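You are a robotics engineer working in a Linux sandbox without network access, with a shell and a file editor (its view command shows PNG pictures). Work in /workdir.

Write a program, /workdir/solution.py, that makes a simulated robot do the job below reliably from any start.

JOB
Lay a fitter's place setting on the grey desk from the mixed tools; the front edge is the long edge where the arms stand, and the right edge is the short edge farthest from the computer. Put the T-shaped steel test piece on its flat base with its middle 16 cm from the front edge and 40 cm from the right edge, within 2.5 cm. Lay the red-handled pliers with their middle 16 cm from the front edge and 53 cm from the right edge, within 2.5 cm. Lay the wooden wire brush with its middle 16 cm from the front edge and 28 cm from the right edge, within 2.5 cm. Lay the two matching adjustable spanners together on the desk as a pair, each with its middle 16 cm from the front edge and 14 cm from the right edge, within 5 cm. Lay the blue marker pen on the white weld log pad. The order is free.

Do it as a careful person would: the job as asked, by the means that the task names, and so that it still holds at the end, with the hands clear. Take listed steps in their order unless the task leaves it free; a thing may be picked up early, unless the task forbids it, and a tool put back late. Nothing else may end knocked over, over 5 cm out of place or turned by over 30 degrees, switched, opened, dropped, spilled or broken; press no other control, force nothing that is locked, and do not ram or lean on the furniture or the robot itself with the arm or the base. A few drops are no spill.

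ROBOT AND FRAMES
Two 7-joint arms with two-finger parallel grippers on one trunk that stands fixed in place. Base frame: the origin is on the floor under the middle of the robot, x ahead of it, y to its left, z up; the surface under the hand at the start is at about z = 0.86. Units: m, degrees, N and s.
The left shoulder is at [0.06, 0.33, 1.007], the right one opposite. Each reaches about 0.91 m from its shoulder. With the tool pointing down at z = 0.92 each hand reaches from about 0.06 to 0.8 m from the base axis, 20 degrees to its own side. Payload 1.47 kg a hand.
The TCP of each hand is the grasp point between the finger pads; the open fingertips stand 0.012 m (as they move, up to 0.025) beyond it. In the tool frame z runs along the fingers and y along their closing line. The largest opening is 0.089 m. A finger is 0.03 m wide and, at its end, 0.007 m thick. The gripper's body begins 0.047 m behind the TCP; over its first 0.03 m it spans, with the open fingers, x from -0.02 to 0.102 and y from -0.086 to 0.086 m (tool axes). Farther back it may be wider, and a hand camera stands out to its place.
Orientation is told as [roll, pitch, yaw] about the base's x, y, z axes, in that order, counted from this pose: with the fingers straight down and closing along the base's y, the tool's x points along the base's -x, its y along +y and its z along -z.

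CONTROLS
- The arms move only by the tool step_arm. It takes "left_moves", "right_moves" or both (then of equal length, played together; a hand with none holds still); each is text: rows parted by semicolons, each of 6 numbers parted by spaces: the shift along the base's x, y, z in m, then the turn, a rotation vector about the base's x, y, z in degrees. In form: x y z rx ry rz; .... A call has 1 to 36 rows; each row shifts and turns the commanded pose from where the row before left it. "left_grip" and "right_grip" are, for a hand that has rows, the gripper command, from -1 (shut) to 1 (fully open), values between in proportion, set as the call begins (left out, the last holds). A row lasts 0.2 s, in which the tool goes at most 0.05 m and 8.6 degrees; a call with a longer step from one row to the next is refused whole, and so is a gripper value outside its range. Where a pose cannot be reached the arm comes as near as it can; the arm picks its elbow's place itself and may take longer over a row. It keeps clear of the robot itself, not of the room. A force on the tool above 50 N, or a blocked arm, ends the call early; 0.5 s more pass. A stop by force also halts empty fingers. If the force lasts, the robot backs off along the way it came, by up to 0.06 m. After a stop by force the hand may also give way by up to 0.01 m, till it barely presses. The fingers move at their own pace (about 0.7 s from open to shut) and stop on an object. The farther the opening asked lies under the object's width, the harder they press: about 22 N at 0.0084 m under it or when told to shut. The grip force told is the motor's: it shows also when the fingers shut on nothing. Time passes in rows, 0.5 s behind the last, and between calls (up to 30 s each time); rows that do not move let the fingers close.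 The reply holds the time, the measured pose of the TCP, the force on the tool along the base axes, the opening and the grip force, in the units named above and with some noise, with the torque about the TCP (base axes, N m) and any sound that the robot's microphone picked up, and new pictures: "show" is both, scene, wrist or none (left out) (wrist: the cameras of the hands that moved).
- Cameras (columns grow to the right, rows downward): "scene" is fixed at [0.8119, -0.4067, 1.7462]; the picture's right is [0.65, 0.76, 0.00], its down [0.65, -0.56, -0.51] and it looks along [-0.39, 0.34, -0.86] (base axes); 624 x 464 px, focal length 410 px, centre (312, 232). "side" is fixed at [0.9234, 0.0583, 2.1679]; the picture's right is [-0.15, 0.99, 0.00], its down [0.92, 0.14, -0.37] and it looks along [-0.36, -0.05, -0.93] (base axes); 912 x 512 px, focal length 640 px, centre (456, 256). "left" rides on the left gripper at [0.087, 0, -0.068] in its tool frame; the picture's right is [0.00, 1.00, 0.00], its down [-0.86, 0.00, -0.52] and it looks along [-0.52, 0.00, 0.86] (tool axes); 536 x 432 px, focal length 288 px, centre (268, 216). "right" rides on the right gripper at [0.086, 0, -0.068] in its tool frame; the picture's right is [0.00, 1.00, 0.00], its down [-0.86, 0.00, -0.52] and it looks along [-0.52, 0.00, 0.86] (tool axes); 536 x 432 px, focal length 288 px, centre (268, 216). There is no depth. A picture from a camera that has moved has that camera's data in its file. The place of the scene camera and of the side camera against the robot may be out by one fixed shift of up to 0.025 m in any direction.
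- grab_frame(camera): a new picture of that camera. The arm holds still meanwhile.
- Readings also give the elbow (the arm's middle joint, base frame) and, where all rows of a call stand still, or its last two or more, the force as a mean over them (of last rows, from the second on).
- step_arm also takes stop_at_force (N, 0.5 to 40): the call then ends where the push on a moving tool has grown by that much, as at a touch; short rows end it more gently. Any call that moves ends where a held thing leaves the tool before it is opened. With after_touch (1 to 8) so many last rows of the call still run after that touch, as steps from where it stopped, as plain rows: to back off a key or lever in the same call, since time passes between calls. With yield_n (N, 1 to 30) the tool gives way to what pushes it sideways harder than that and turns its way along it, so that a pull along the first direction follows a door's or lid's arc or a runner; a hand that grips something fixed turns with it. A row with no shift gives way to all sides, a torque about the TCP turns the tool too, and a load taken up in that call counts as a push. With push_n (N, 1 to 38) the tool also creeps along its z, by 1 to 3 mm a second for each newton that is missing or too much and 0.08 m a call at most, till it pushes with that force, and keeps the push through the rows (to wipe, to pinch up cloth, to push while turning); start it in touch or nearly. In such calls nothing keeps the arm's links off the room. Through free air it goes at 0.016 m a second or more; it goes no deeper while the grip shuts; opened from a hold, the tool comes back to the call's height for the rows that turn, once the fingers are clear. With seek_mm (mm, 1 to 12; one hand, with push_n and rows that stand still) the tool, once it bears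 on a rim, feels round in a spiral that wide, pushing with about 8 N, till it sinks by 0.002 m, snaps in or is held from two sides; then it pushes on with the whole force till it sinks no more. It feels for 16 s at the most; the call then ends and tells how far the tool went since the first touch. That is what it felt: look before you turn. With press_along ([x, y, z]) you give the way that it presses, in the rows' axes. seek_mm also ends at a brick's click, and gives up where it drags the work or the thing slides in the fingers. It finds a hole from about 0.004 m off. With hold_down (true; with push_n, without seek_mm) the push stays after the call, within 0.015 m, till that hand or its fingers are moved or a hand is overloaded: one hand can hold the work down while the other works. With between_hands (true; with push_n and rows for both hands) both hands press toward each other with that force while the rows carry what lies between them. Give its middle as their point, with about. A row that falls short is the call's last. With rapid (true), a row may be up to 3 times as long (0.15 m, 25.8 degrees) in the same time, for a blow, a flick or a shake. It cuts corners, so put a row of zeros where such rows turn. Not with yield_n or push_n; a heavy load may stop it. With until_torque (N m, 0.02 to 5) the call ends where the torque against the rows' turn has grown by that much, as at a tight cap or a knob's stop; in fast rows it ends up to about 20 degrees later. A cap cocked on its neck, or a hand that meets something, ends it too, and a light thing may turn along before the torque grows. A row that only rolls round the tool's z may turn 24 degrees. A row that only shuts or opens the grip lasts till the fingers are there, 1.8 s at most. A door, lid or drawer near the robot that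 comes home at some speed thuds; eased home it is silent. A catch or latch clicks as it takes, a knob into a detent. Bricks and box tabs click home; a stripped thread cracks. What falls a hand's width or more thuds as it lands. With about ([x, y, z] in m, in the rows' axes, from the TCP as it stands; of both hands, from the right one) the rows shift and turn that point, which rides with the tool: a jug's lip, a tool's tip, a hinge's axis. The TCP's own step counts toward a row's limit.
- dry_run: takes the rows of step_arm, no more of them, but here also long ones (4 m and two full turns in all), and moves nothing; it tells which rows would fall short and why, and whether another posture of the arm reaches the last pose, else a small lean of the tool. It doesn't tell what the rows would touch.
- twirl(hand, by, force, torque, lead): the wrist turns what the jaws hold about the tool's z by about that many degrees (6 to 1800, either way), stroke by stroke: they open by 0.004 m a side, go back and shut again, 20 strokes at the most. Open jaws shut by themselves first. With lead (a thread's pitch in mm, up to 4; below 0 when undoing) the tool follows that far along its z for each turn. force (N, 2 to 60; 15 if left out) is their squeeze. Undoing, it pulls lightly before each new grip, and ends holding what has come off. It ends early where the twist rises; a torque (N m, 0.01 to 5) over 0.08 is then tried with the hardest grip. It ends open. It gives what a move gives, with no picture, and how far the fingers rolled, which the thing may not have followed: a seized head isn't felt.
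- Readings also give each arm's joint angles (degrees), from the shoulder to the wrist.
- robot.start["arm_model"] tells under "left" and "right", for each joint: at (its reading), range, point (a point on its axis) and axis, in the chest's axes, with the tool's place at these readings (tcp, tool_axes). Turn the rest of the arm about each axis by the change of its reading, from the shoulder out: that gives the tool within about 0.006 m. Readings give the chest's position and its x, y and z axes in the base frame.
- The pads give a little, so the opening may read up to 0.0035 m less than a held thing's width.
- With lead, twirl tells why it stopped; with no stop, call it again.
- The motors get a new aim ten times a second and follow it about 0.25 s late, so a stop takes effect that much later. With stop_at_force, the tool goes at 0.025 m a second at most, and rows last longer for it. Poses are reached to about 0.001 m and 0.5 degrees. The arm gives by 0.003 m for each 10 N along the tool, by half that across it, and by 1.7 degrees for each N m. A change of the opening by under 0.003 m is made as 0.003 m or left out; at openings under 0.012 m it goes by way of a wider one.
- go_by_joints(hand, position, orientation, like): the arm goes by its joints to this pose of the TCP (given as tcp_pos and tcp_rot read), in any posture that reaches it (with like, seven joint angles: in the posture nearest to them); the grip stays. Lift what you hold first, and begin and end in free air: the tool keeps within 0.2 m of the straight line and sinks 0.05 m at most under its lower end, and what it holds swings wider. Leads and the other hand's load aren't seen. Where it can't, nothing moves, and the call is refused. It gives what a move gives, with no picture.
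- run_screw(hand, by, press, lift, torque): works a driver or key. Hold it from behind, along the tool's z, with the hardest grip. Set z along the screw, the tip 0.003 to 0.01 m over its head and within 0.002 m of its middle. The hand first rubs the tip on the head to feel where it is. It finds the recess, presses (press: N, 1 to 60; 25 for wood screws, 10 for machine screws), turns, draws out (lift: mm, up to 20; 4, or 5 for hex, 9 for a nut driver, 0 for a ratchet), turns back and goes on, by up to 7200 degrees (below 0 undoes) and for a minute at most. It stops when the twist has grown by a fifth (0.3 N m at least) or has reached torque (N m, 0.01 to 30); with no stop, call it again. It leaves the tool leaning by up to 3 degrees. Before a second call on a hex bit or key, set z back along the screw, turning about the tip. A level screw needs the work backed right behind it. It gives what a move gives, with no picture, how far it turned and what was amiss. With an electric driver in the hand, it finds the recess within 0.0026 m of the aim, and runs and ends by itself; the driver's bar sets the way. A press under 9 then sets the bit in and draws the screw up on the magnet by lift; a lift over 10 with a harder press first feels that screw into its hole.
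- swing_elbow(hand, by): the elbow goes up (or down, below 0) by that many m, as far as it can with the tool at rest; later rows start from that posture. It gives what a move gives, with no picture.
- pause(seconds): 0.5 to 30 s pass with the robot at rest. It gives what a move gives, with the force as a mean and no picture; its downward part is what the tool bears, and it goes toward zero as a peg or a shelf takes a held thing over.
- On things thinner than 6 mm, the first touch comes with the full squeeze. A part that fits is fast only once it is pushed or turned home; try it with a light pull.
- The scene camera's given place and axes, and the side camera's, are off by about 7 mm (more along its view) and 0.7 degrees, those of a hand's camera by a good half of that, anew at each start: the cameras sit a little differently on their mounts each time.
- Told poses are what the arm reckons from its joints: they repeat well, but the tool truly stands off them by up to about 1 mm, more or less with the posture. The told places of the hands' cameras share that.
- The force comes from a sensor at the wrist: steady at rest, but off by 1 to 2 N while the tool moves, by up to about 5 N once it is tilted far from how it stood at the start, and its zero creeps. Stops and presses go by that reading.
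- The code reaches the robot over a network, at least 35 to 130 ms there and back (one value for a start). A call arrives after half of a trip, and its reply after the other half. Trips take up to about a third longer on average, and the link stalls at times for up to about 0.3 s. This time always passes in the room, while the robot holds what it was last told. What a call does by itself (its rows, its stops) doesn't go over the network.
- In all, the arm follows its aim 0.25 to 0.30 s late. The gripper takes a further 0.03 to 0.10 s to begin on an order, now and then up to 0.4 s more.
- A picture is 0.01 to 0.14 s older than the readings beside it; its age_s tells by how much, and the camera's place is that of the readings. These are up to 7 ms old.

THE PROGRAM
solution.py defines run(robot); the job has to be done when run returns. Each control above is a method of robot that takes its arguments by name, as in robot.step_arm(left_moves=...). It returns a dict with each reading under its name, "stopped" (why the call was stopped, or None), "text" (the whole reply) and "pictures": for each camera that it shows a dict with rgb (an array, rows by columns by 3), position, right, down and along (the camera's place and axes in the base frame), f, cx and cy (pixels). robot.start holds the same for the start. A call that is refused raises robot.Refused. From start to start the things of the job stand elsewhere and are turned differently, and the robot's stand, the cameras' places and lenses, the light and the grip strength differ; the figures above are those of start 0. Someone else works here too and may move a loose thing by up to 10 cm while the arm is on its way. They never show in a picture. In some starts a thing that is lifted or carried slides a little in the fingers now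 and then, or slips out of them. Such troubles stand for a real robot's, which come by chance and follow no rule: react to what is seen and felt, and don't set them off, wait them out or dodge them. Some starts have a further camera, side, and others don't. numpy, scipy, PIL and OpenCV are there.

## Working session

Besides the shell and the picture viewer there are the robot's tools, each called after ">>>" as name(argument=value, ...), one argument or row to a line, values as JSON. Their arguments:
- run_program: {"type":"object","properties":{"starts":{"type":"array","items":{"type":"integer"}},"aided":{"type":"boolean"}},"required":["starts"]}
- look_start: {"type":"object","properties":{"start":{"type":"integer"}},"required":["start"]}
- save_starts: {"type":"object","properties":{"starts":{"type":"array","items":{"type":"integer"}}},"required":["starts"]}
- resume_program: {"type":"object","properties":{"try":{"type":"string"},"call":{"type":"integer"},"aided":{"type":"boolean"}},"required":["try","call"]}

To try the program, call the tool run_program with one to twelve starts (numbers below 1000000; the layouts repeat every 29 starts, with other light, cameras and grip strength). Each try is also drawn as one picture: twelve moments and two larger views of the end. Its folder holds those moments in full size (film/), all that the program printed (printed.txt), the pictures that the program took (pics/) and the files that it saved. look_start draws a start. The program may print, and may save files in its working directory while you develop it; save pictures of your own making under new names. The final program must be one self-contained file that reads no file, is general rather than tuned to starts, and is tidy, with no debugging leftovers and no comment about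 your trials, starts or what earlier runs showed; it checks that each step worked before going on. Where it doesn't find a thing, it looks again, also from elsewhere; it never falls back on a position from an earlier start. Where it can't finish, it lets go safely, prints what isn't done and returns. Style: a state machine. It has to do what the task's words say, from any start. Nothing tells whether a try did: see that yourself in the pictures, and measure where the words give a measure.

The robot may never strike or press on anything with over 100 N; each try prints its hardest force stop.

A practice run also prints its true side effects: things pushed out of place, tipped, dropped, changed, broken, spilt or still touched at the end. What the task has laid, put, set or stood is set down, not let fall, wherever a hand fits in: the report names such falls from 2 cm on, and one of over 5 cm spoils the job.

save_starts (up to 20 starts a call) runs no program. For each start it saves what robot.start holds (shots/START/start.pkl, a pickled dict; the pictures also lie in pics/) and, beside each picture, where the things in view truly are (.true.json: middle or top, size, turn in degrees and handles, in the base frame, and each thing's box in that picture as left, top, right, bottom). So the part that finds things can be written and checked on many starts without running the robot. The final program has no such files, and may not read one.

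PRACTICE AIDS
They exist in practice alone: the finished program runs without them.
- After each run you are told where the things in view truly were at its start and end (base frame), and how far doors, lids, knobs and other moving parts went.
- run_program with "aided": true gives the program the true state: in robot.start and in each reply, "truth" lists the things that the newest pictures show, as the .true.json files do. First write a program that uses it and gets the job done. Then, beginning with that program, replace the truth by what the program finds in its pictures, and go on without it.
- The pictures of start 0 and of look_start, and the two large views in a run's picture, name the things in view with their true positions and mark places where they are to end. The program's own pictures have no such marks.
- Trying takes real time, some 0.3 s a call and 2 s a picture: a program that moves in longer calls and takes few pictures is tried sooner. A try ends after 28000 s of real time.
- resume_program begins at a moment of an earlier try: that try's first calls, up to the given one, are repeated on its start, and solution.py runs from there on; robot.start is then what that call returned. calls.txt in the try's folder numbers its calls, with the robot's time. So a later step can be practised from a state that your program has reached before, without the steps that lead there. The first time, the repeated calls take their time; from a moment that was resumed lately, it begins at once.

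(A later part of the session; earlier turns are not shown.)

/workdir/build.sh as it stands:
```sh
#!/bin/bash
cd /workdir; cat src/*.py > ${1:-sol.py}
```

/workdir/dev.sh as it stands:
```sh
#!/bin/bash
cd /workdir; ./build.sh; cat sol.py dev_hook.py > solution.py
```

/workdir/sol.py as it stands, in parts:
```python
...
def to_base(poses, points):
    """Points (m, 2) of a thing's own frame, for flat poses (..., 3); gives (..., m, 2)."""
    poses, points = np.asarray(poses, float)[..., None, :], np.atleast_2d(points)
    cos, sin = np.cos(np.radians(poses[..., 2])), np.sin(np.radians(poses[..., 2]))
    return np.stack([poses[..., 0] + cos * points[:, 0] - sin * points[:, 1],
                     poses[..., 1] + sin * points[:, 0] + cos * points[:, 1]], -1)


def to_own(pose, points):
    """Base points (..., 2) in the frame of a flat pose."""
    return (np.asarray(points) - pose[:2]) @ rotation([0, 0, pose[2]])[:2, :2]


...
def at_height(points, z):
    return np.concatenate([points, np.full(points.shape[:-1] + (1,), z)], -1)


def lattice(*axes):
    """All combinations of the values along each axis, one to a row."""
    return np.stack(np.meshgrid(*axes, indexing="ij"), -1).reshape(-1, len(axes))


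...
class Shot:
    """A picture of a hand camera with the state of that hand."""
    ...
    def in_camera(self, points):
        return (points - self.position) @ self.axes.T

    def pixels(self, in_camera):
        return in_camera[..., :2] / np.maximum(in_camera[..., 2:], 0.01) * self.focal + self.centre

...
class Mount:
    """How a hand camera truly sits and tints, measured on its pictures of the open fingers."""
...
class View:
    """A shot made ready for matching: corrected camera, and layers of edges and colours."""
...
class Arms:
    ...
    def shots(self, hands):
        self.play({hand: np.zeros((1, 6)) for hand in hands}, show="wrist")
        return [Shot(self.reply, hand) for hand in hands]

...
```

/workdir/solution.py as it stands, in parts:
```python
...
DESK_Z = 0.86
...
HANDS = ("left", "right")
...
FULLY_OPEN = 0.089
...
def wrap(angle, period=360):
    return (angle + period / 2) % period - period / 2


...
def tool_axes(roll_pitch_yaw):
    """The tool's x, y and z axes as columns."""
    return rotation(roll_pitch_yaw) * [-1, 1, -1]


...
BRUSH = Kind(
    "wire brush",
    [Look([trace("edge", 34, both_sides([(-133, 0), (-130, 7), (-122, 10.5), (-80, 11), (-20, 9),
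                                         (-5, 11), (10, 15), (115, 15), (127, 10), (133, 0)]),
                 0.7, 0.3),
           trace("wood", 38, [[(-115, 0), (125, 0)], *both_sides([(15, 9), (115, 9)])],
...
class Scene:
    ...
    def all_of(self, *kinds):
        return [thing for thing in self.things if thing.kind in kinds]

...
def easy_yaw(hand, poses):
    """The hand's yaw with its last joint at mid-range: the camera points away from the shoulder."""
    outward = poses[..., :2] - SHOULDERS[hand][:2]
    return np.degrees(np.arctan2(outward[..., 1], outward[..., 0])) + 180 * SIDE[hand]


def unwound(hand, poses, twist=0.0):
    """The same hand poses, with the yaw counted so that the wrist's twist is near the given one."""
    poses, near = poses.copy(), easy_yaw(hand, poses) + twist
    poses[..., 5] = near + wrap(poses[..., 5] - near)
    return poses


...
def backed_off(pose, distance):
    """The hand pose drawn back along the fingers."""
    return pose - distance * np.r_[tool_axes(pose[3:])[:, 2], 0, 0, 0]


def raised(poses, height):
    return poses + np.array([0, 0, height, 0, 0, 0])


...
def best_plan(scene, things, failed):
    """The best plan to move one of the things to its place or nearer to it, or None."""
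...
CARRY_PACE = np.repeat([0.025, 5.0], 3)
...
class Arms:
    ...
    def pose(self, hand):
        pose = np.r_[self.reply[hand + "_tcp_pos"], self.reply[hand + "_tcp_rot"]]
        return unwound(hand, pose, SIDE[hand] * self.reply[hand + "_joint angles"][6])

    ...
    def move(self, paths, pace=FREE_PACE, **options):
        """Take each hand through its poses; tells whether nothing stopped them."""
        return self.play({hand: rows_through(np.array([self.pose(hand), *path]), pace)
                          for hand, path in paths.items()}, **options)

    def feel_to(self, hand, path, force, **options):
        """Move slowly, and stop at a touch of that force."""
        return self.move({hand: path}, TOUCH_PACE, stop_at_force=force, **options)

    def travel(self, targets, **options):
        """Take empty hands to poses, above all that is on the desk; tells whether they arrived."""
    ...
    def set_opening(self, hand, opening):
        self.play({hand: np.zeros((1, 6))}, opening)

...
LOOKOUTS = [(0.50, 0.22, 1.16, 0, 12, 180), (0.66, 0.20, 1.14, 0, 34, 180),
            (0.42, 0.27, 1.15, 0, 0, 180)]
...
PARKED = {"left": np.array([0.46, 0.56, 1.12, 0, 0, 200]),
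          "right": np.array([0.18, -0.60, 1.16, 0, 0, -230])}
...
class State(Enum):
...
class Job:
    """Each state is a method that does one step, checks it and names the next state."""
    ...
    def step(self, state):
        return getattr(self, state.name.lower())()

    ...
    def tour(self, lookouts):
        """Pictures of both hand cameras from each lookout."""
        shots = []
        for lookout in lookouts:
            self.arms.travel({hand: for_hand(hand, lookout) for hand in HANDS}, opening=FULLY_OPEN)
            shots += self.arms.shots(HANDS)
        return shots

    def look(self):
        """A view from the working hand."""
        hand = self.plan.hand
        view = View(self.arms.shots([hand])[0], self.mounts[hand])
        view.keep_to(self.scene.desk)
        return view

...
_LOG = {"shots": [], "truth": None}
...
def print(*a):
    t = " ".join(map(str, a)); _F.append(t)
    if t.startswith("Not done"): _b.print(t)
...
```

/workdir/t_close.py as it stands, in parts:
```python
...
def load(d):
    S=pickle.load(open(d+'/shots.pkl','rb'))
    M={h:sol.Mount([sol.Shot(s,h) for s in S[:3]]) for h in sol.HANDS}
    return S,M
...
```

```bash
cd /workdir; python3 brief.py 012 | cut -c1-200; grep -n "wire brush" runs/012_start9/log.txt | sed 's/  */ /g' | cut -c1-190
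```

```text
== runs/012_start9
  s  #14 t40 r n13 g9.00 [0.3932, -0.2216, 0.9264] [0.3, 0.2, 179.5] F [0.3, -0.2, -0.1] w 0.0 23.1 E 0.029 stopped in row 13 (right hand): the held thing left the tool; the commanded pose is now the 
  ! CARRY -> LET_GO cpu0.0  | wire brush right grip [ 0.035 0. 0.039 0. 0. 180. ] from [ 0
  c  wire brush [ 0.43 -0.198 347.375] s0.77 err [14. -6. -1.] z0.878 tilt178 offgoal [71. 22.] -12
  e CHECK -> CHOOSE cpu0.3 wire brush [ 0.43 -0.198 347.375] s0.77 err [14. -6. -1.] z0.878 tilt178 offgoal [71. 22.] -12
  c  wire brush [ 0.374 -0.222 -0.562] s0.67 err [26. -2. -1.] z0.878 tilt178 offgoal [15. -1.] -0
  e CHECK -> CHOOSE cpu0.2 wire brush [ 0.374 -0.222 -0.562] s0.67 err [26. -2. -1.] z0.878 tilt178 offgoal [15. -1.] -0
  e APPROACH -> REACH cpu0.2 wire brush [ 0.374 -0.222 -0.562] s0.65 err [26. -2. -1.] z0.878 tilt178
  ! REACH -> LET_GO cpu0.2 wire brush [ 0.374 -0.222 -0.562] s0.65 err [26. -2. -1.] z0.878 tilt178 | wire brush right grip [ 0.035 0. 0.039 0. 0. 180. ] from [ 0
  c  wire brush [ 0.374 -0.222 -360.588] s0.64 err [26. -2. -1.] z0.878 tilt178 offgoal [16. -1.] -0
  e CHECK -> CHOOSE cpu0.2 wire brush [ 0.374 -0.222 -360.588] s0.64 err [26. -2. -1.] z0.878 tilt178 offgoal [16. -1.] -0
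  e APPROACH -> REACH cpu0.2 wire brush [ 0.374 -0.222 -360.588] s0.64 err [26. -2. -1.] z0.878 tilt178
  e CHECK -> CHOOSE cpu0.2 wire brush [ 0.358 -0.223 -360.087] s0.67 err [25. -2. -0.] z0.878 tilt178 offgoal [-0. -2.] 0
  ! REACH -> LET_GO cpu0.2 marker pen [ 0.293 0.272 196.5 ] s0.89 err [-4. -2. -0.] z0.869 tilt0 | marker pen left grip [ 0.001 0. 0.031 0. -21. 0. ] from [ 0.
  c  marker pen [ 0.293 0.271 196.325] s0.90 err [-4. -3. -1.] z0.869 tilt0 offgoal [-462. 38.] 136
  c  adjustable spanner [ 0.755 -0.325 114.812] s0.78 err [-3. 1. -0.] z0.868 tilt0 offgoal [23. 0.] 15
  e  wire brush [ 0.343 -0.224 0.562] s0.66 fl0.0 err [10. -3. 1.] z0.878 tilt178
  ! APPROACH -> CHOOSE cpu0.2 wire brush [ 0.244 -0.223 1.125] s0.50 err [-89. -2. 1.] z0.878 tilt178 | wire brush left grip [0.035 0. 0.039 0. 0. 0. ] from [ 0.343
  e APPROACH -> CHOOSE cpu0.2 wire brush [ 0.244 -0.223 1.125] s0.50 err [-89. -2. 1.] z0.878 tilt178
  ! APPROACH -> CHOOSE cpu0.2 wire brush [ 0.218 -0.222 0. ] s0.48 err [-115. -1. 0.] z0.878 tilt178 | wire brush left grip [0.035 0. 0.039 0. 0. 0. ] from [ 0.244
  e APPROACH -> CHOOSE cpu0.2 wire brush [ 0.218 -0.222 0. ] s0.48 err [-115. -1. 0.] z0.878 tilt178
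  ! APPROACH -> CHOOSE cpu0.2 wire brush [ 0.321 -0.22 181.5 ] s0.43 err [ -12. 1. -178.] z0.878 tilt178 | wire brush left grip [0.035 0. 0.039 0. 0. 0. ] from [ 0.218
  e APPROACH -> CHOOSE cpu0.2 wire brush [ 0.321 -0.22 181.5 ] s0.43 err [ -12. 1. -178.] z0.878 tilt178
  e  wire brush [ 0.345 -0.225 0.562] s0.64 fl0.0 err [12. -4. 1.] z0.878 tilt178
   wirR wirR adjR wirR wirR marL marL steR pliL adjRt adjR wirL wirL wirL | elbow room 0.162
== runs/012_start13
   adjR marL adjR steR pliL wirR | elbow room 0.103
== runs/012_start14
  ! REACH -> LET_GO cpu0.3 adjustable spanner [ 0.739 -0.174 152.062] s0.76 err [-1. 0. 1.] z0.868 tilt0 | adjustable spanner right grip [0.001 0. 0.028 0. 7. 0. ] fro
  c  adjustable spanner [ 0.739 -0.174 152.062] s0.77 err [-1. 0. 1.] z0.868 tilt0 offgoal [381. 118.] -28
   adjR adjR pliR marL adjL steR wirR | elbow room 0.154
== runs/012_start15
  s  #14 t40 r n18 g9.00 [0.6205, -0.2328, 0.913] [0.2, 0.2, 160.8] F [-0.3, -0.1, 0.2] w 0.0 21.5 E 0.2121 stopped in row 7 (right hand): the held thing left the tool; the commanded pose is now the m
  ! CARRY -> LET_GO cpu0.0  | adjustable spanner right grip [ 0.003 0. 0.026 0. 0. 180. ] 
  c  adjustable spanner [ 0.666 -0.233 335.562] s0.78 err [ 1. -6. -0.] z0.868 tilt0 offgoal [257. 59.] -24
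  s  #25 t59 r n18 g9.00 [0.4853, -0.2492, 0.9144] [0.0, -0.1, 179.9] F [0.4, 0.0, 0.3] w 0.0 20.7 E 0.095 stopped in row 15 (right hand): the held thing left the tool; the commanded pose is now the m
  ! CARRY -> LET_GO cpu0.0  | adjustable spanner right grip [ 0.003 0. 0.026 0. 0. 180. ] 
  c  adjustable spanner [ 0.526 -0.226 -0.562] s0.70 err [-2. 2. -1.] z0.868 tilt0 offgoal [116. 65.] -0
  s  #50 t112 l n7 g9.00 [0.4154, -0.2285, 0.8934] [0.0, 14.0, -179.8] F [0.1, -0.2, -1.8] w 0.0208 27.7 E 0.12 stopped in row 7 (left hand): the force on the tool changed by as much as was asked; the
   adjR adjR adjR adjL steL pliL marL wirR | elbow room 0.039
== runs/012_start16
  s  #49 t115 l n22 g-0.46 [0.4804, 0.0426, 0.9299] [-0.1, 0.1, -89.3] F [-0.5, 0.3, 1.2] w 0.024 0.0 E 0.1721 stopped in row 18 (left hand): the force on the tool changed by as much as was asked; the
  ! REACH -> LET_GO cpu0.0 steel test piece [ 0.486 0.043 90.375] s0.89 err [1. 2. 0.] z0.882 tilt0 | steel test piece left grip [ 0. 0.005 0.041 0. 0. 180. ] fro
  c  steel test piece [ 0.499 -0.01 89.25 ] s0.96 err [1. 0. 0.] z0.882 tilt0 offgoal [88. 40.] 89
   marL wirR adjR steL pliL steR adjR adjR | elbow room 0.158
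== runs/012_start18
   adjR pliL marL adjR steL wirR | elbow room 0.128
== runs/012_start19
  ! REACH -> LET_GO cpu0.5 adjustable spanner [ 0.705 -0.006 352.438] s0.82 err [-4. -1. 0.] z0.868 tilt0 | adjustable spanner right grip [ 0.006 0. 0.029 0. -14. 0. ] 
  c  adjustable spanner [ 0.705 -0.006 -7.6 ] s0.82 err [-4. -1. 0.] z0.868 tilt0 offgoal [347. 274.] 172
   pliR marL wirR adjR steR adjR adjR | elbow room 0.084
== runs/012_start20
   pliL adjR marL adjL steL wirR | elbow room 0.140
== runs/012_start21
  ! REACH -> LET_GO cpu0.3 adjustable spanner [ 0.565 -0.383 121.312] s0.77 err [ 4. -2. 1.] z0.868 tilt0 | adjustable spanner right grip [0.003 0. 0.026 0. 0. 0. ] fro
  c  adjustable spanner [ 0.565 -0.384 -238.6 ] s0.77 err [ 4. -3. 1.] z0.868 tilt0 offgoal [206. -56.] -59
   marL wirR adjR steR pliR adjR adjR adjR | elbow room 0.136
== runs/012_start22
   adjR pliL marL adjL steR wirR | elbow room 0.114
4: wire brush [ 0.558 -0.34 0.375] s0.92 fl0.0 err [-0. 1. 0.] z0.88 tilt0
11:CHOOSE -> APPROACH cpu1.2 PLAN wire brush right grip [ 0.035 0. 0.039 0. 0. 180. ] from [ 0.558 -0.34 0.375] to [ 0.358 -0.221 -0.187] cost 0.12 lift 28 turn -1
15: near APPROACH wire brush s0.90 d[ 2. -1.] -0
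16:APPROACH -> REACH cpu0.3 wire brush [ 0.56 -0.341 0.188] s0.90 err [ 2. -0. 0.] z0.88 tilt0
19: near REACH wire brush s0.93 d[0. 1.] 0
20:REACH -> GRASP cpu0.3 wire brush [ 0.56 -0.341 0.188] s0.90 err [ 2. -0. 0.] z0.88 tilt0
22:GRASP -> CARRY cpu0.0 wire brush [ 0.56 -0.341 0.188] s0.90 err [ 2. -0. 0.] z0.88 tilt0
30: near CHECK wire brush s0.77 d[72. 23.] -12
31:CHECK -> CHOOSE cpu0.3 wire brush [ 0.43 -0.198 347.375] s0.77 err [14. -6. -1.] z0.878 tilt178 offgoal [71. 22.] -12
32:CHOOSE -> APPROACH cpu1.1 PLAN wire brush right grip [ 0.035 0. 0.039 0. 0. 180. ] from [ 0.43 -0.198 347.375] to [ 0.358 -0.221 -0.187] cost 0.05 lift 28 turn 12
35: near APPROACH wire brush s0.57 d[-5. 2.] 0
36:APPROACH -> REACH cpu0.2 wire brush [ 0.424 -0.196 347.375] s0.57 err [ 8. -4. -1.] z0.878 tilt178
39: near REACH wire brush s0.45 d[-5. 4.] -3
40:REACH -> GRASP cpu0.2 wire brush [ 0.424 -0.196 347.375] s0.57 err [ 8. -4. -1.] z0.878 tilt178
42:GRASP -> CARRY cpu0.0 wire brush [ 0.424 -0.196 347.375] s0.57 err [ 8. -4. -1.] z0.878 tilt178
52: near CHECK wire brush s0.67 d[16. -1.] -0
53:CHECK -> CHOOSE cpu0.2 wire brush [ 0.374 -0.222 -0.562] s0.67 err [26. -2. -1.] z0.878 tilt178 offgoal [15. -1.] -0
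78:CHOOSE -> APPROACH cpu0.4 PLAN wire brush right grip [ 0.035 0. 0.039 0. 0. 180. ] from [ 0.374 -0.222 -0.562] to [ 0.358 -0.221 -0.187] cost 0.01 lift 28 turn 0
81: near APPROACH wire brush s0.65 d[1. 0.] 0
82:APPROACH -> REACH cpu0.2 wire brush [ 0.374 -0.222 -0.562] s0.65 err [26. -2. -1.] z0.878 tilt178
85: near REACH wire brush None
86:REACH -> LET_GO cpu0.2 wire brush [ 0.374 -0.222 -0.562] s0.65 err [26. -2. -1.] z0.878 tilt178
92: near CHECK wire brush s0.64 d[1. 1.] -0
93:CHECK -> CHOOSE cpu0.2 wire brush [ 0.374 -0.222 -360.588] s0.64 err [26. -2. -1.] z0.878 tilt178 offgoal [16. -1.] -0
94:CHOOSE -> APPROACH cpu0.4 PLAN wire brush right grip [ 0.035 0. 0.039 0. 0. 180. ] from [ 0.374 -0.222 -360.588] to [ 0.358 -0.221 -0.187] cost 0.01 lift 28 turn 0
97: near APPROACH wire brush s0.64 d[0. 0.] 0
98:APPROACH -> REACH cpu0.2 wire brush [ 0.374 -0.222 -360.588] s0.64 err [26. -2. -1.] z0.878 tilt178
100:REACH -> GRASP cpu0.0 wire brush [ 0.374 -0.222 -360.588] s0.64 err [26. -2. -1.] z0.878 tilt178
102:GRASP -> CARRY cpu0.0 wire brush [ 0.374 -0.222 -360.588] s0.64 err [26. -2. -1.] z0.878 tilt178
112: near CHECK wire brush s0.67 d[-1. -2.] -0
113:CHECK -> CHOOSE cpu0.2 wire brush [ 0.358 -0.223 -360.087] s0.67 err [25. -2. -0.] z0.878 tilt178 offgoal [-0. -2.] 0
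242: wire brush [ 0.343 -0.224 0.562] s0.66 fl0.0 err [10. -3. 1.] z0.878 tilt178
249:CHOOSE -> APPROACH cpu0.1 PLAN wire brush left grip [0.035 0. 0.039 0. 0. 0. ] from [ 0.343 -0.224 0.562] to [ 0.358 -0.221 -0.187] cost 0.01 lift 28 turn -1
253: near APPROACH wire brush s0.50 d[-100. 1.] 1
254:APPROACH -> CHOOSE cpu0.2 wire brush [ 0.244 -0.223 1.125] s0.50 err [-89. -2. 1.] z0.878 tilt178
255:CHOOSE -> APPROACH cpu0.2 PLAN wire brush left grip [0.035 0. 0.039 0. 0. 0. ] from [ 0.244 -0.223 1.125] to [ 0.358 -0.221 -0.187] cost 0.06 lift 28 turn -1
258: near APPROACH wire brush s0.48 d[-26. 1.] -1
259:APPROACH -> CHOOSE cpu0.2 wire brush [ 0.218 -0.222 0. ] s0.48 err [-115. -1. 0.] z0.878 tilt178
260:CHOOSE -> APPROACH cpu0.2 PLAN wire brush left grip [0.035 0. 0.039 0. 0. 0. ] from [ 0.218 -0.222 0. ] to [ 0.358 -0.221 -0.187] cost 0.07 lift 28 turn -0
263: near APPROACH wire brush s0.43 d[103. 2.] -178
264:APPROACH -> CHOOSE cpu0.2 wire brush [ 0.321 -0.22 181.5 ] s0.43 err [ -12. 1. -178.] z0.878 tilt178
269: wire brush [ 0.345 -0.225 0.562] s0.64 fl0.0 err [12. -4. 1.] z0.878 tilt178
```

View /workdir/runs/012_start9/film.png

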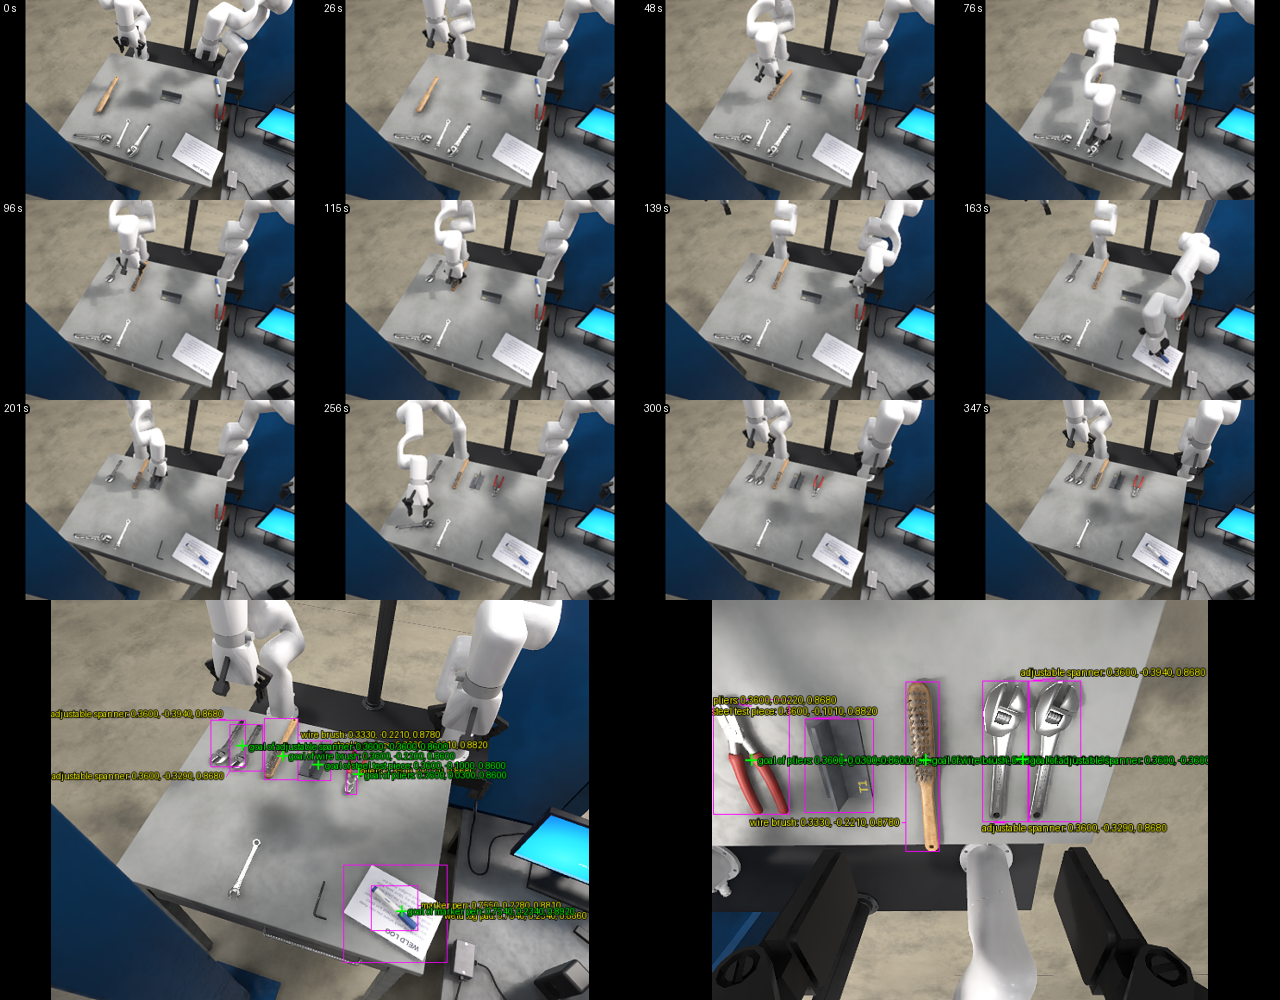

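```bash
cd /workdir; grep -B1 "GRASP -> CARRY.*brush" runs/012_start9/log.txt | grep -o "w 0\.[0-9]*"; cat > exp3.py <<'EOF'

def _exp(self):
    self.step(State.SURVEY)
    b = self.scene.all_of(BRUSH)[0]; arms = self.arms
    self.plan = best_plan(self.scene, [b], [])
    self.plan.hand = "right"
    arms.travel({"left": PARKED["left"]})
    # carry it to the free middle
    self.plan = best_plan(self.scene, [b], [])
    s = State.APPROACH
    while s not in (State.CHOOSE, State.SURVEY): s = self.step(s)
    hand = self.plan.hand
    x, y = b.pose[:2]; sg = 1 if abs(wrap(b.pose[2])) < 90 else -1
    for k, (z, way) in enumerate([(0.033, 0.045), (0.024, 0.04)]):
        t = [t for t in _LOG["truth"] if t["name"] == "wire brush"][0]; x, y = t["centre"][:2]
        p = unwound(hand, np.array([x + sg * 0.05, y + 0.034, DESK_Z + z + 0.025, 0, 0, 180.]))
        arms.travel({hand: raised(p, 0.06)}, opening=0.0)
        arms.feel_to(hand, [p, p - [0, way, 0, 0, 0, 0]], 10)
        arms.move({hand: [raised(arms.pose(hand), 0.06)]})
        _LOG["state"] = f"T{k}"
        for dx, dy, pitch, yaw in ((0.03, 0, 0, 180), (0.05, 0.0, 14, 150), (0, 0.03, 0, 100)):
            q = unwound(hand, np.array([x + dx, y - 0.03 + dy, DESK_Z + 0.135, 0, pitch, yaw], float))
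            arms.travel({hand: q}, opening=FULLY_OPEN); self.look()
        t = [t for t in _LOG["truth"] if t["name"] == "wire brush"][0]; print("Not done", t)
        self.tour(LOOKOUTS); arms.travel({[h for h in HANDS if h != hand][0]: PARKED[[h for h in HANDS if h != hand][0]]})
Job.run = _exp
EOF
./dev.sh; cat exp3.py >> solution.py
```

```text
w 0.0296
w 0.0241
w 0.0241
```

>>> run_program(
  starts=[9,19,22],
  aided=true,
)

```text
start 9: the program ran to its end; ended at 110 s after 51 calls; force stops 0; side effects: none; picture: runs/013_start9/film.png
truly, at the start (base frame, m): steel test piece middle [0.45, 0.017, 0.882], turned 90.0 degrees; grey desk top top [0.54, -0.2, 0.86], turned 0.0 degrees; pliers middle [0.508, 0.301, 0.868], turned 0.0 degrees; wire brush middle [0.558, -0.341, 0.88], turned 0.0 degrees; adjustable spanner middle [0.824, -0.308, 0.868], turned 101.0 degrees; adjustable spanner middle [0.761, -0.068, 0.868], turned -11.0 degrees; marker pen middle [0.297, 0.274, 0.869], turned -163.0 degrees; weld log pad middle [0.754, 0.234, 0.866], turned -105.0 degrees; spanner middle [0.759, -0.165, 0.864], turned 0.0 degrees
truly, at the end (base frame, m): steel test piece middle [0.45, 0.017, 0.882], turned 90.0 degrees; grey desk top top [0.54, -0.2, 0.86], turned 0.0 degrees; pliers middle [0.508, 0.301, 0.868], turned 0.0 degrees; wire brush middle [0.356, -0.277, 0.88], turned -9.0 degrees; adjustable spanner middle [0.824, -0.308, 0.868], turned 101.0 degrees; adjustable spanner middle [0.761, -0.068, 0.868], turned -11.0 degrees; marker pen middle [0.297, 0.274, 0.869], turned -163.0 degrees; weld log pad middle [0.754, 0.234, 0.866], turned -105.0 degrees
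truly, parts that move: desk drawer slides from 0 (shut) to 85 (open) mm: 0 at the start, 0 to 0 on the way, 0 at the end
Not done {'name': 'wire brush', 'centre': [0.356, -0.251, 0.88], 'size': [0.266, 0.03, 0.04], 'yaw': 1.0, 'tilt': 0, 'foot_top_z': [0.86, 0.9], 'handles': [[0.28, -0.251, 0.893]]}
Not done {'name': 'wire brush', 'centre': [0.356, -0.277, 0.88], 'size': [0.266, 0.03, 0.04], 'yaw': -9.0, 'tilt': 0, 'foot_top_z': [0.86, 0.9], 'handles': [[0.281, -0.265, 0.893]]}

start 19: the program ran to its end; ended at 109 s after 51 calls; force stops 0; side effects: none; picture: runs/013_start19/film.png
truly, at the start (base frame, m): steel test piece middle [0.463, -0.08, 0.882], turned 90.0 degrees; grey desk top top [0.54, -0.15, 0.86], turned 0.0 degrees; pliers middle [0.408, 0.159, 0.868], turned 0.0 degrees; wire brush middle [0.573, -0.278, 0.88], turned 0.0 degrees; adjustable spanner middle [0.716, -0.212, 0.868], turned -179.0 degrees; adjustable spanner middle [0.709, -0.005, 0.868], turned -8.0 degrees; marker pen middle [0.314, 0.34, 0.869], turned -33.0 degrees; weld log pad middle [0.726, 0.279, 0.866], turned -2.0 degrees; spanner middle [0.645, -0.115, 0.864], turned 0.0 degrees
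truly, at the end (base frame, m): steel test piece middle [0.463, -0.08, 0.882], turned 90.0 degrees; grey desk top top [0.54, -0.15, 0.86], turned 0.0 degrees; pliers middle [0.408, 0.159, 0.868], turned 0.0 degrees; wire brush middle [0.354, -0.228, 0.88], turned -6.0 degrees; adjustable spanner middle [0.716, -0.212, 0.868], turned -179.0 degrees; adjustable spanner middle [0.709, -0.005, 0.868], turned -8.0 degrees; marker pen middle [0.314, 0.34, 0.869], turned -33.0 degrees; weld log pad middle [0.726, 0.279, 0.866], turned -2.0 degrees; spanner middle [0.645, -0.115, 0.864], turned 0.0 degrees
truly, parts that move: desk drawer slides from 0 (shut) to 85 (open) mm: 0 at the start, 0 to 0 on the way, 0 at the end
Not done {'name': 'wire brush', 'centre': [0.355, -0.2, 0.88], 'size': [0.266, 0.03, 0.04], 'yaw': 1.0, 'tilt': 0, 'foot_top_z': [0.86, 0.9], 'handles': [[0.279, -0.201, 0.893]]}
Not done {'name': 'wire brush', 'centre': [0.354, -0.228, 0.88], 'size': [0.266, 0.03, 0.04], 'yaw': -6.0, 'tilt': 0, 'foot_top_z': [0.86, 0.9], 'handles': [[0.278, -0.219, 0.893]]}

start 22: the program ran to its end; ended at 112 s after 51 calls; force stops 0; side effects: none; picture: runs/013_start22/film.png
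truly, at the start (base frame, m): steel test piece middle [0.525, 0.065, 0.882], turned 90.0 degrees; grey desk top top [0.54, -0.1, 0.86], turned 0.0 degrees; pliers middle [0.325, 0.258, 0.868], turned 0.0 degrees; wire brush middle [0.645, -0.27, 0.88], turned 0.0 degrees; adjustable spanner middle [0.745, -0.17, 0.868], turned 0.0 degrees; adjustable spanner middle [0.793, 0.01, 0.868], turned -9.0 degrees; marker pen middle [0.514, 0.375, 0.869], turned 72.0 degrees; weld log pad middle [0.752, 0.327, 0.866], turned -124.0 degrees
truly, at the end (base frame, m): steel test piece middle [0.525, 0.065, 0.882], turned 90.0 degrees; grey desk top top [0.54, -0.1, 0.86], turned 0.0 degrees; pliers middle [0.325, 0.258, 0.868], turned 0.0 degrees; wire brush middle [0.373, -0.222, 0.88], turned 9.0 degrees; adjustable spanner middle [0.745, -0.17, 0.868], turned 0.0 degrees; adjustable spanner middle [0.793, 0.01, 0.868], turned -9.0 degrees; marker pen middle [0.514, 0.375, 0.869], turned 72.0 degrees; weld log pad middle [0.752, 0.327, 0.866], turned -124.0 degrees
truly, parts that move: desk drawer slides from 0 (shut) to 85 (open) mm: 0 at the start, 0 to 0 on the way, 0 at the end
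Not done {'name': 'wire brush', 'centre': [0.355, -0.15, 0.88], 'size': [0.266, 0.03, 0.04], 'yaw': 0.0, 'tilt': 0, 'foot_top_z': [0.86, 0.9], 'handles': [[0.279, -0.15, 0.893]]}
Not done {'name': 'wire brush', 'centre': [0.373, -0.222, 0.88], 'size': [0.266, 0.03, 0.04], 'yaw': 9.0, 'tilt': 0, 'foot_top_z': [0.86, 0.9], 'handles': [[0.298, -0.234, 0.893]]}
```

```bash
cd /workdir; cat > exp3.py <<'EOF'

def _exp(self):
    self.step(State.SURVEY)
    b = self.scene.all_of(BRUSH)[0]; arms = self.arms
    self.plan = best_plan(self.scene, [b], [])
    s = State.APPROACH
    while s not in (State.CHOOSE, State.SURVEY): s = self.step(s)
    hand = self.plan.hand
    sg = 1 if abs(wrap(b.pose[2])) < 90 else -1
    way = 1 if self.scene.desk[1] < -0.42 else -1
    for k in range(2):
        t = [t for t in _LOG["truth"] if t["name"] == "wire brush"][0]; x, y = t["centre"][:2]
        if k == 0 or abs(t["tilt"] - 90) < 30:
            r = 31 if k == 0 else 0
            p = unwound(hand, np.array([x + sg * 0.035, y, DESK_Z + 0.04 - 0.008 * k, way * r, 0, 180.]))
            p[1] += -0.012 * tool_axes(p[3:])[1, 2]
            arms.travel({hand: backed_off(p, 0.06)}, opening=0.06)
            arms.feel_to(hand, [p], 5); arms.set_opening(hand, 0)
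            q = raised(p, 0.03); q2 = q.copy(); q2[3] = -way * r
            arms.move({hand: [q, q2]}, CARRY_PACE)
            arms.feel_to(hand, [raised(q2, -0.035)], 4); arms.set_opening(hand, 0.075)
            arms.move({hand: [backed_off(arms.pose(hand), 0.07)]}, CARRY_PACE)
        _LOG["state"] = f"T{k}"
        for dx, dy, pitch, yaw in ((0.055, 0, 0, 180), (0.05, 0.0, 14, 150), (0, 0.03, 0, 100), (0.05, 0, -14, 0)):
            q = unwound(hand, np.array([x + dx, y + dy, DESK_Z + 0.135, 0, pitch, yaw], float))
            if abs(q[5] - easy_yaw(hand, q)) < 165: arms.travel({hand: q}, opening=FULLY_OPEN); self.look()
        t = [t for t in _LOG["truth"] if t["name"] == "wire brush"][0]; print("Not done", t)
        self.tour(LOOKOUTS); arms.travel({[h for h in HANDS if h != hand][0]: PARKED[[h for h in HANDS if h != hand][0]]})
Job.run = _exp
EOF
./dev.sh; cat exp3.py >> solution.py
```

```text
(no output)
```

>>> run_program(
  starts=[9,22],
  aided=true,
)

```text
start 9: the program ran to its end; ended at 153 s after 65 calls; force stops 0; side effects: none; picture: runs/014_start9/film.png
truly, at the start (base frame, m): steel test piece middle [0.45, 0.017, 0.882], turned 90.0 degrees; grey desk top top [0.54, -0.2, 0.86], turned 0.0 degrees; pliers middle [0.508, 0.301, 0.868], turned 0.0 degrees; wire brush middle [0.558, -0.341, 0.88], turned 0.0 degrees; adjustable spanner middle [0.824, -0.308, 0.868], turned 101.0 degrees; adjustable spanner middle [0.761, -0.068, 0.868], turned -11.0 degrees; marker pen middle [0.297, 0.274, 0.869], turned -163.0 degrees; weld log pad middle [0.754, 0.234, 0.866], turned -105.0 degrees; spanner middle [0.759, -0.165, 0.864], turned 0.0 degrees
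truly, at the end (base frame, m): steel test piece middle [0.45, 0.017, 0.882], turned 90.0 degrees; grey desk top top [0.54, -0.2, 0.86], turned 0.0 degrees; pliers middle [0.508, 0.301, 0.868], turned 0.0 degrees; wire brush middle [0.358, -0.205, 0.874], turned 0.0 degrees; adjustable spanner middle [0.824, -0.308, 0.868], turned 101.0 degrees; adjustable spanner middle [0.761, -0.068, 0.868], turned -11.0 degrees; marker pen middle [0.297, 0.274, 0.869], turned -163.0 degrees; weld log pad middle [0.754, 0.234, 0.866], turned -105.0 degrees
truly, parts that move: desk drawer slides from 0 (shut) to 85 (open) mm: 0 at the start, 0 to 0 on the way, 0 at the end
Not done {'name': 'wire brush', 'centre': [0.358, -0.203, 0.874], 'size': [0.266, 0.03, 0.04], 'yaw': -1.0, 'tilt': 83, 'foot_top_z': [0.857, 0.892], 'handles': [[0.282, -0.214, 0.876]]}
Not done {'name': 'wire brush', 'centre': [0.358, -0.205, 0.874], 'size': [0.266, 0.03, 0.04], 'yaw': 0.0, 'tilt': 83, 'foot_top_z': [0.857, 0.892], 'handles': [[0.282, -0.218, 0.876]]}

start 22: the program ran to its end; ended at 153 s after 65 calls; force stops 0; side effects: none; picture: runs/014_start22/film.png
truly, at the start (base frame, m): steel test piece middle [0.525, 0.065, 0.882], turned 90.0 degrees; grey desk top top [0.54, -0.1, 0.86], turned 0.0 degrees; pliers middle [0.325, 0.258, 0.868], turned 0.0 degrees; wire brush middle [0.645, -0.27, 0.88], turned 0.0 degrees; adjustable spanner middle [0.745, -0.17, 0.868], turned 0.0 degrees; adjustable spanner middle [0.793, 0.01, 0.868], turned -9.0 degrees; marker pen middle [0.514, 0.375, 0.869], turned 72.0 degrees; weld log pad middle [0.752, 0.327, 0.866], turned -124.0 degrees
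truly, at the end (base frame, m): steel test piece middle [0.525, 0.065, 0.882], turned 90.0 degrees; grey desk top top [0.54, -0.1, 0.86], turned 0.0 degrees; pliers middle [0.325, 0.258, 0.868], turned 0.0 degrees; wire brush middle [0.356, -0.142, 0.874], turned 0.0 degrees; adjustable spanner middle [0.745, -0.17, 0.868], turned 0.0 degrees; adjustable spanner middle [0.793, 0.01, 0.868], turned -9.0 degrees; marker pen middle [0.514, 0.375, 0.869], turned 72.0 degrees; weld log pad middle [0.752, 0.327, 0.866], turned -124.0 degrees
truly, parts that move: desk drawer slides from 0 (shut) to 85 (open) mm: 0 at the start, 0 to 0 on the way, 0 at the end
Not done {'name': 'wire brush', 'centre': [0.356, -0.143, 0.874], 'size': [0.266, 0.03, 0.04], 'yaw': 2.0, 'tilt': 83, 'foot_top_z': [0.857, 0.892], 'handles': [[0.28, -0.132, 0.876]]}
Not done {'name': 'wire brush', 'centre': [0.356, -0.142, 0.874], 'size': [0.266, 0.03, 0.04], 'yaw': 0.0, 'tilt': 83, 'foot_top_z': [0.857, 0.892], 'handles': [[0.28, -0.13, 0.876]]}
```

```bash
cd /workdir; grep "g-1.00" runs/014_start*/log.txt | grep -o "w 0\.[0-9]*"; cat > t_brush.py <<'EOF'
import pickle, numpy as np, cv2, sys
from sol import *
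def top(run,n,z):
    S=pickle.load(open(f'runs/{run}/shots.pkl','rb'))
    s=[s for s in S if s['state']==n][0] if isinstance(n,str) else min(S,key=lambda s:abs(s['n']-n))
    h=list(s['pictures'])[0]; m=Mount([Shot(s_,h) for s_ in S[:3]])
    t=[t for t in s['truth'] if t['name']=='wire brush'][0]; pose=np.r_[t['centre'][:2],t['yaw']]
    sh=Shot(s,h); rgb=sh.rgb.copy(); f,c=sh.focal,sh.centre.copy()
    View(sh,m); sh.focal,sh.centre=f,c
    g=lattice(np.arange(35,-35,-.2)/1000,np.arange(-150,150,.2)/1000)[:,::-1]
    px=sh.pixels(sh.in_camera(at_height(to_base(pose,g),DESK_Z+z))).reshape(350,1500,2)
    im=cv2.remap(rgb,px.astype(np.float32),None,cv2.INTER_CUBIC).clip(0,255).astype(np.uint8)
    for x in range(-140,141,20):
        for y in range(-30,31,10): cv2.circle(im,(750+5*x,175-5*y),1,(0,255,0) if x and y else (0,0,255),-1)
    print(to_own(pose,sh.position[:2]),t['tilt'])
    return im
cv2.imwrite('v/a.png',np.vstack([top('014_start9','T0',.02),top('014_start22','T0',.02),top('012_start9',int(sys.argv[1]),.01)])[:,:,::-1])
EOF
sed -n 50,53p runs/012_start9/log.txt | cut -c1-60; python3 t_brush.py 30
```

```text
w 0.0296
w 0.0332
w 0.0368
w 0.0296
w 0.0325
w 0.0371
LET_GO -> CHECK cpu0.0 
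   #30 t66 r n1 g9.00 [0.4178, -0.2213, 0.998] [-0.3, 0.0, 1
   near CHECK wire brush s0.67 d[16. -1.] -0
CHECK -> CHOOSE cpu0.2 wire brush [ 0.374 -0.222 -0.562] s0.
[ 0.14206999 -0.01669348] 83
[0.14065409 0.0193939 ] 83
[ 0.1561519  -0.00440913] 178
```

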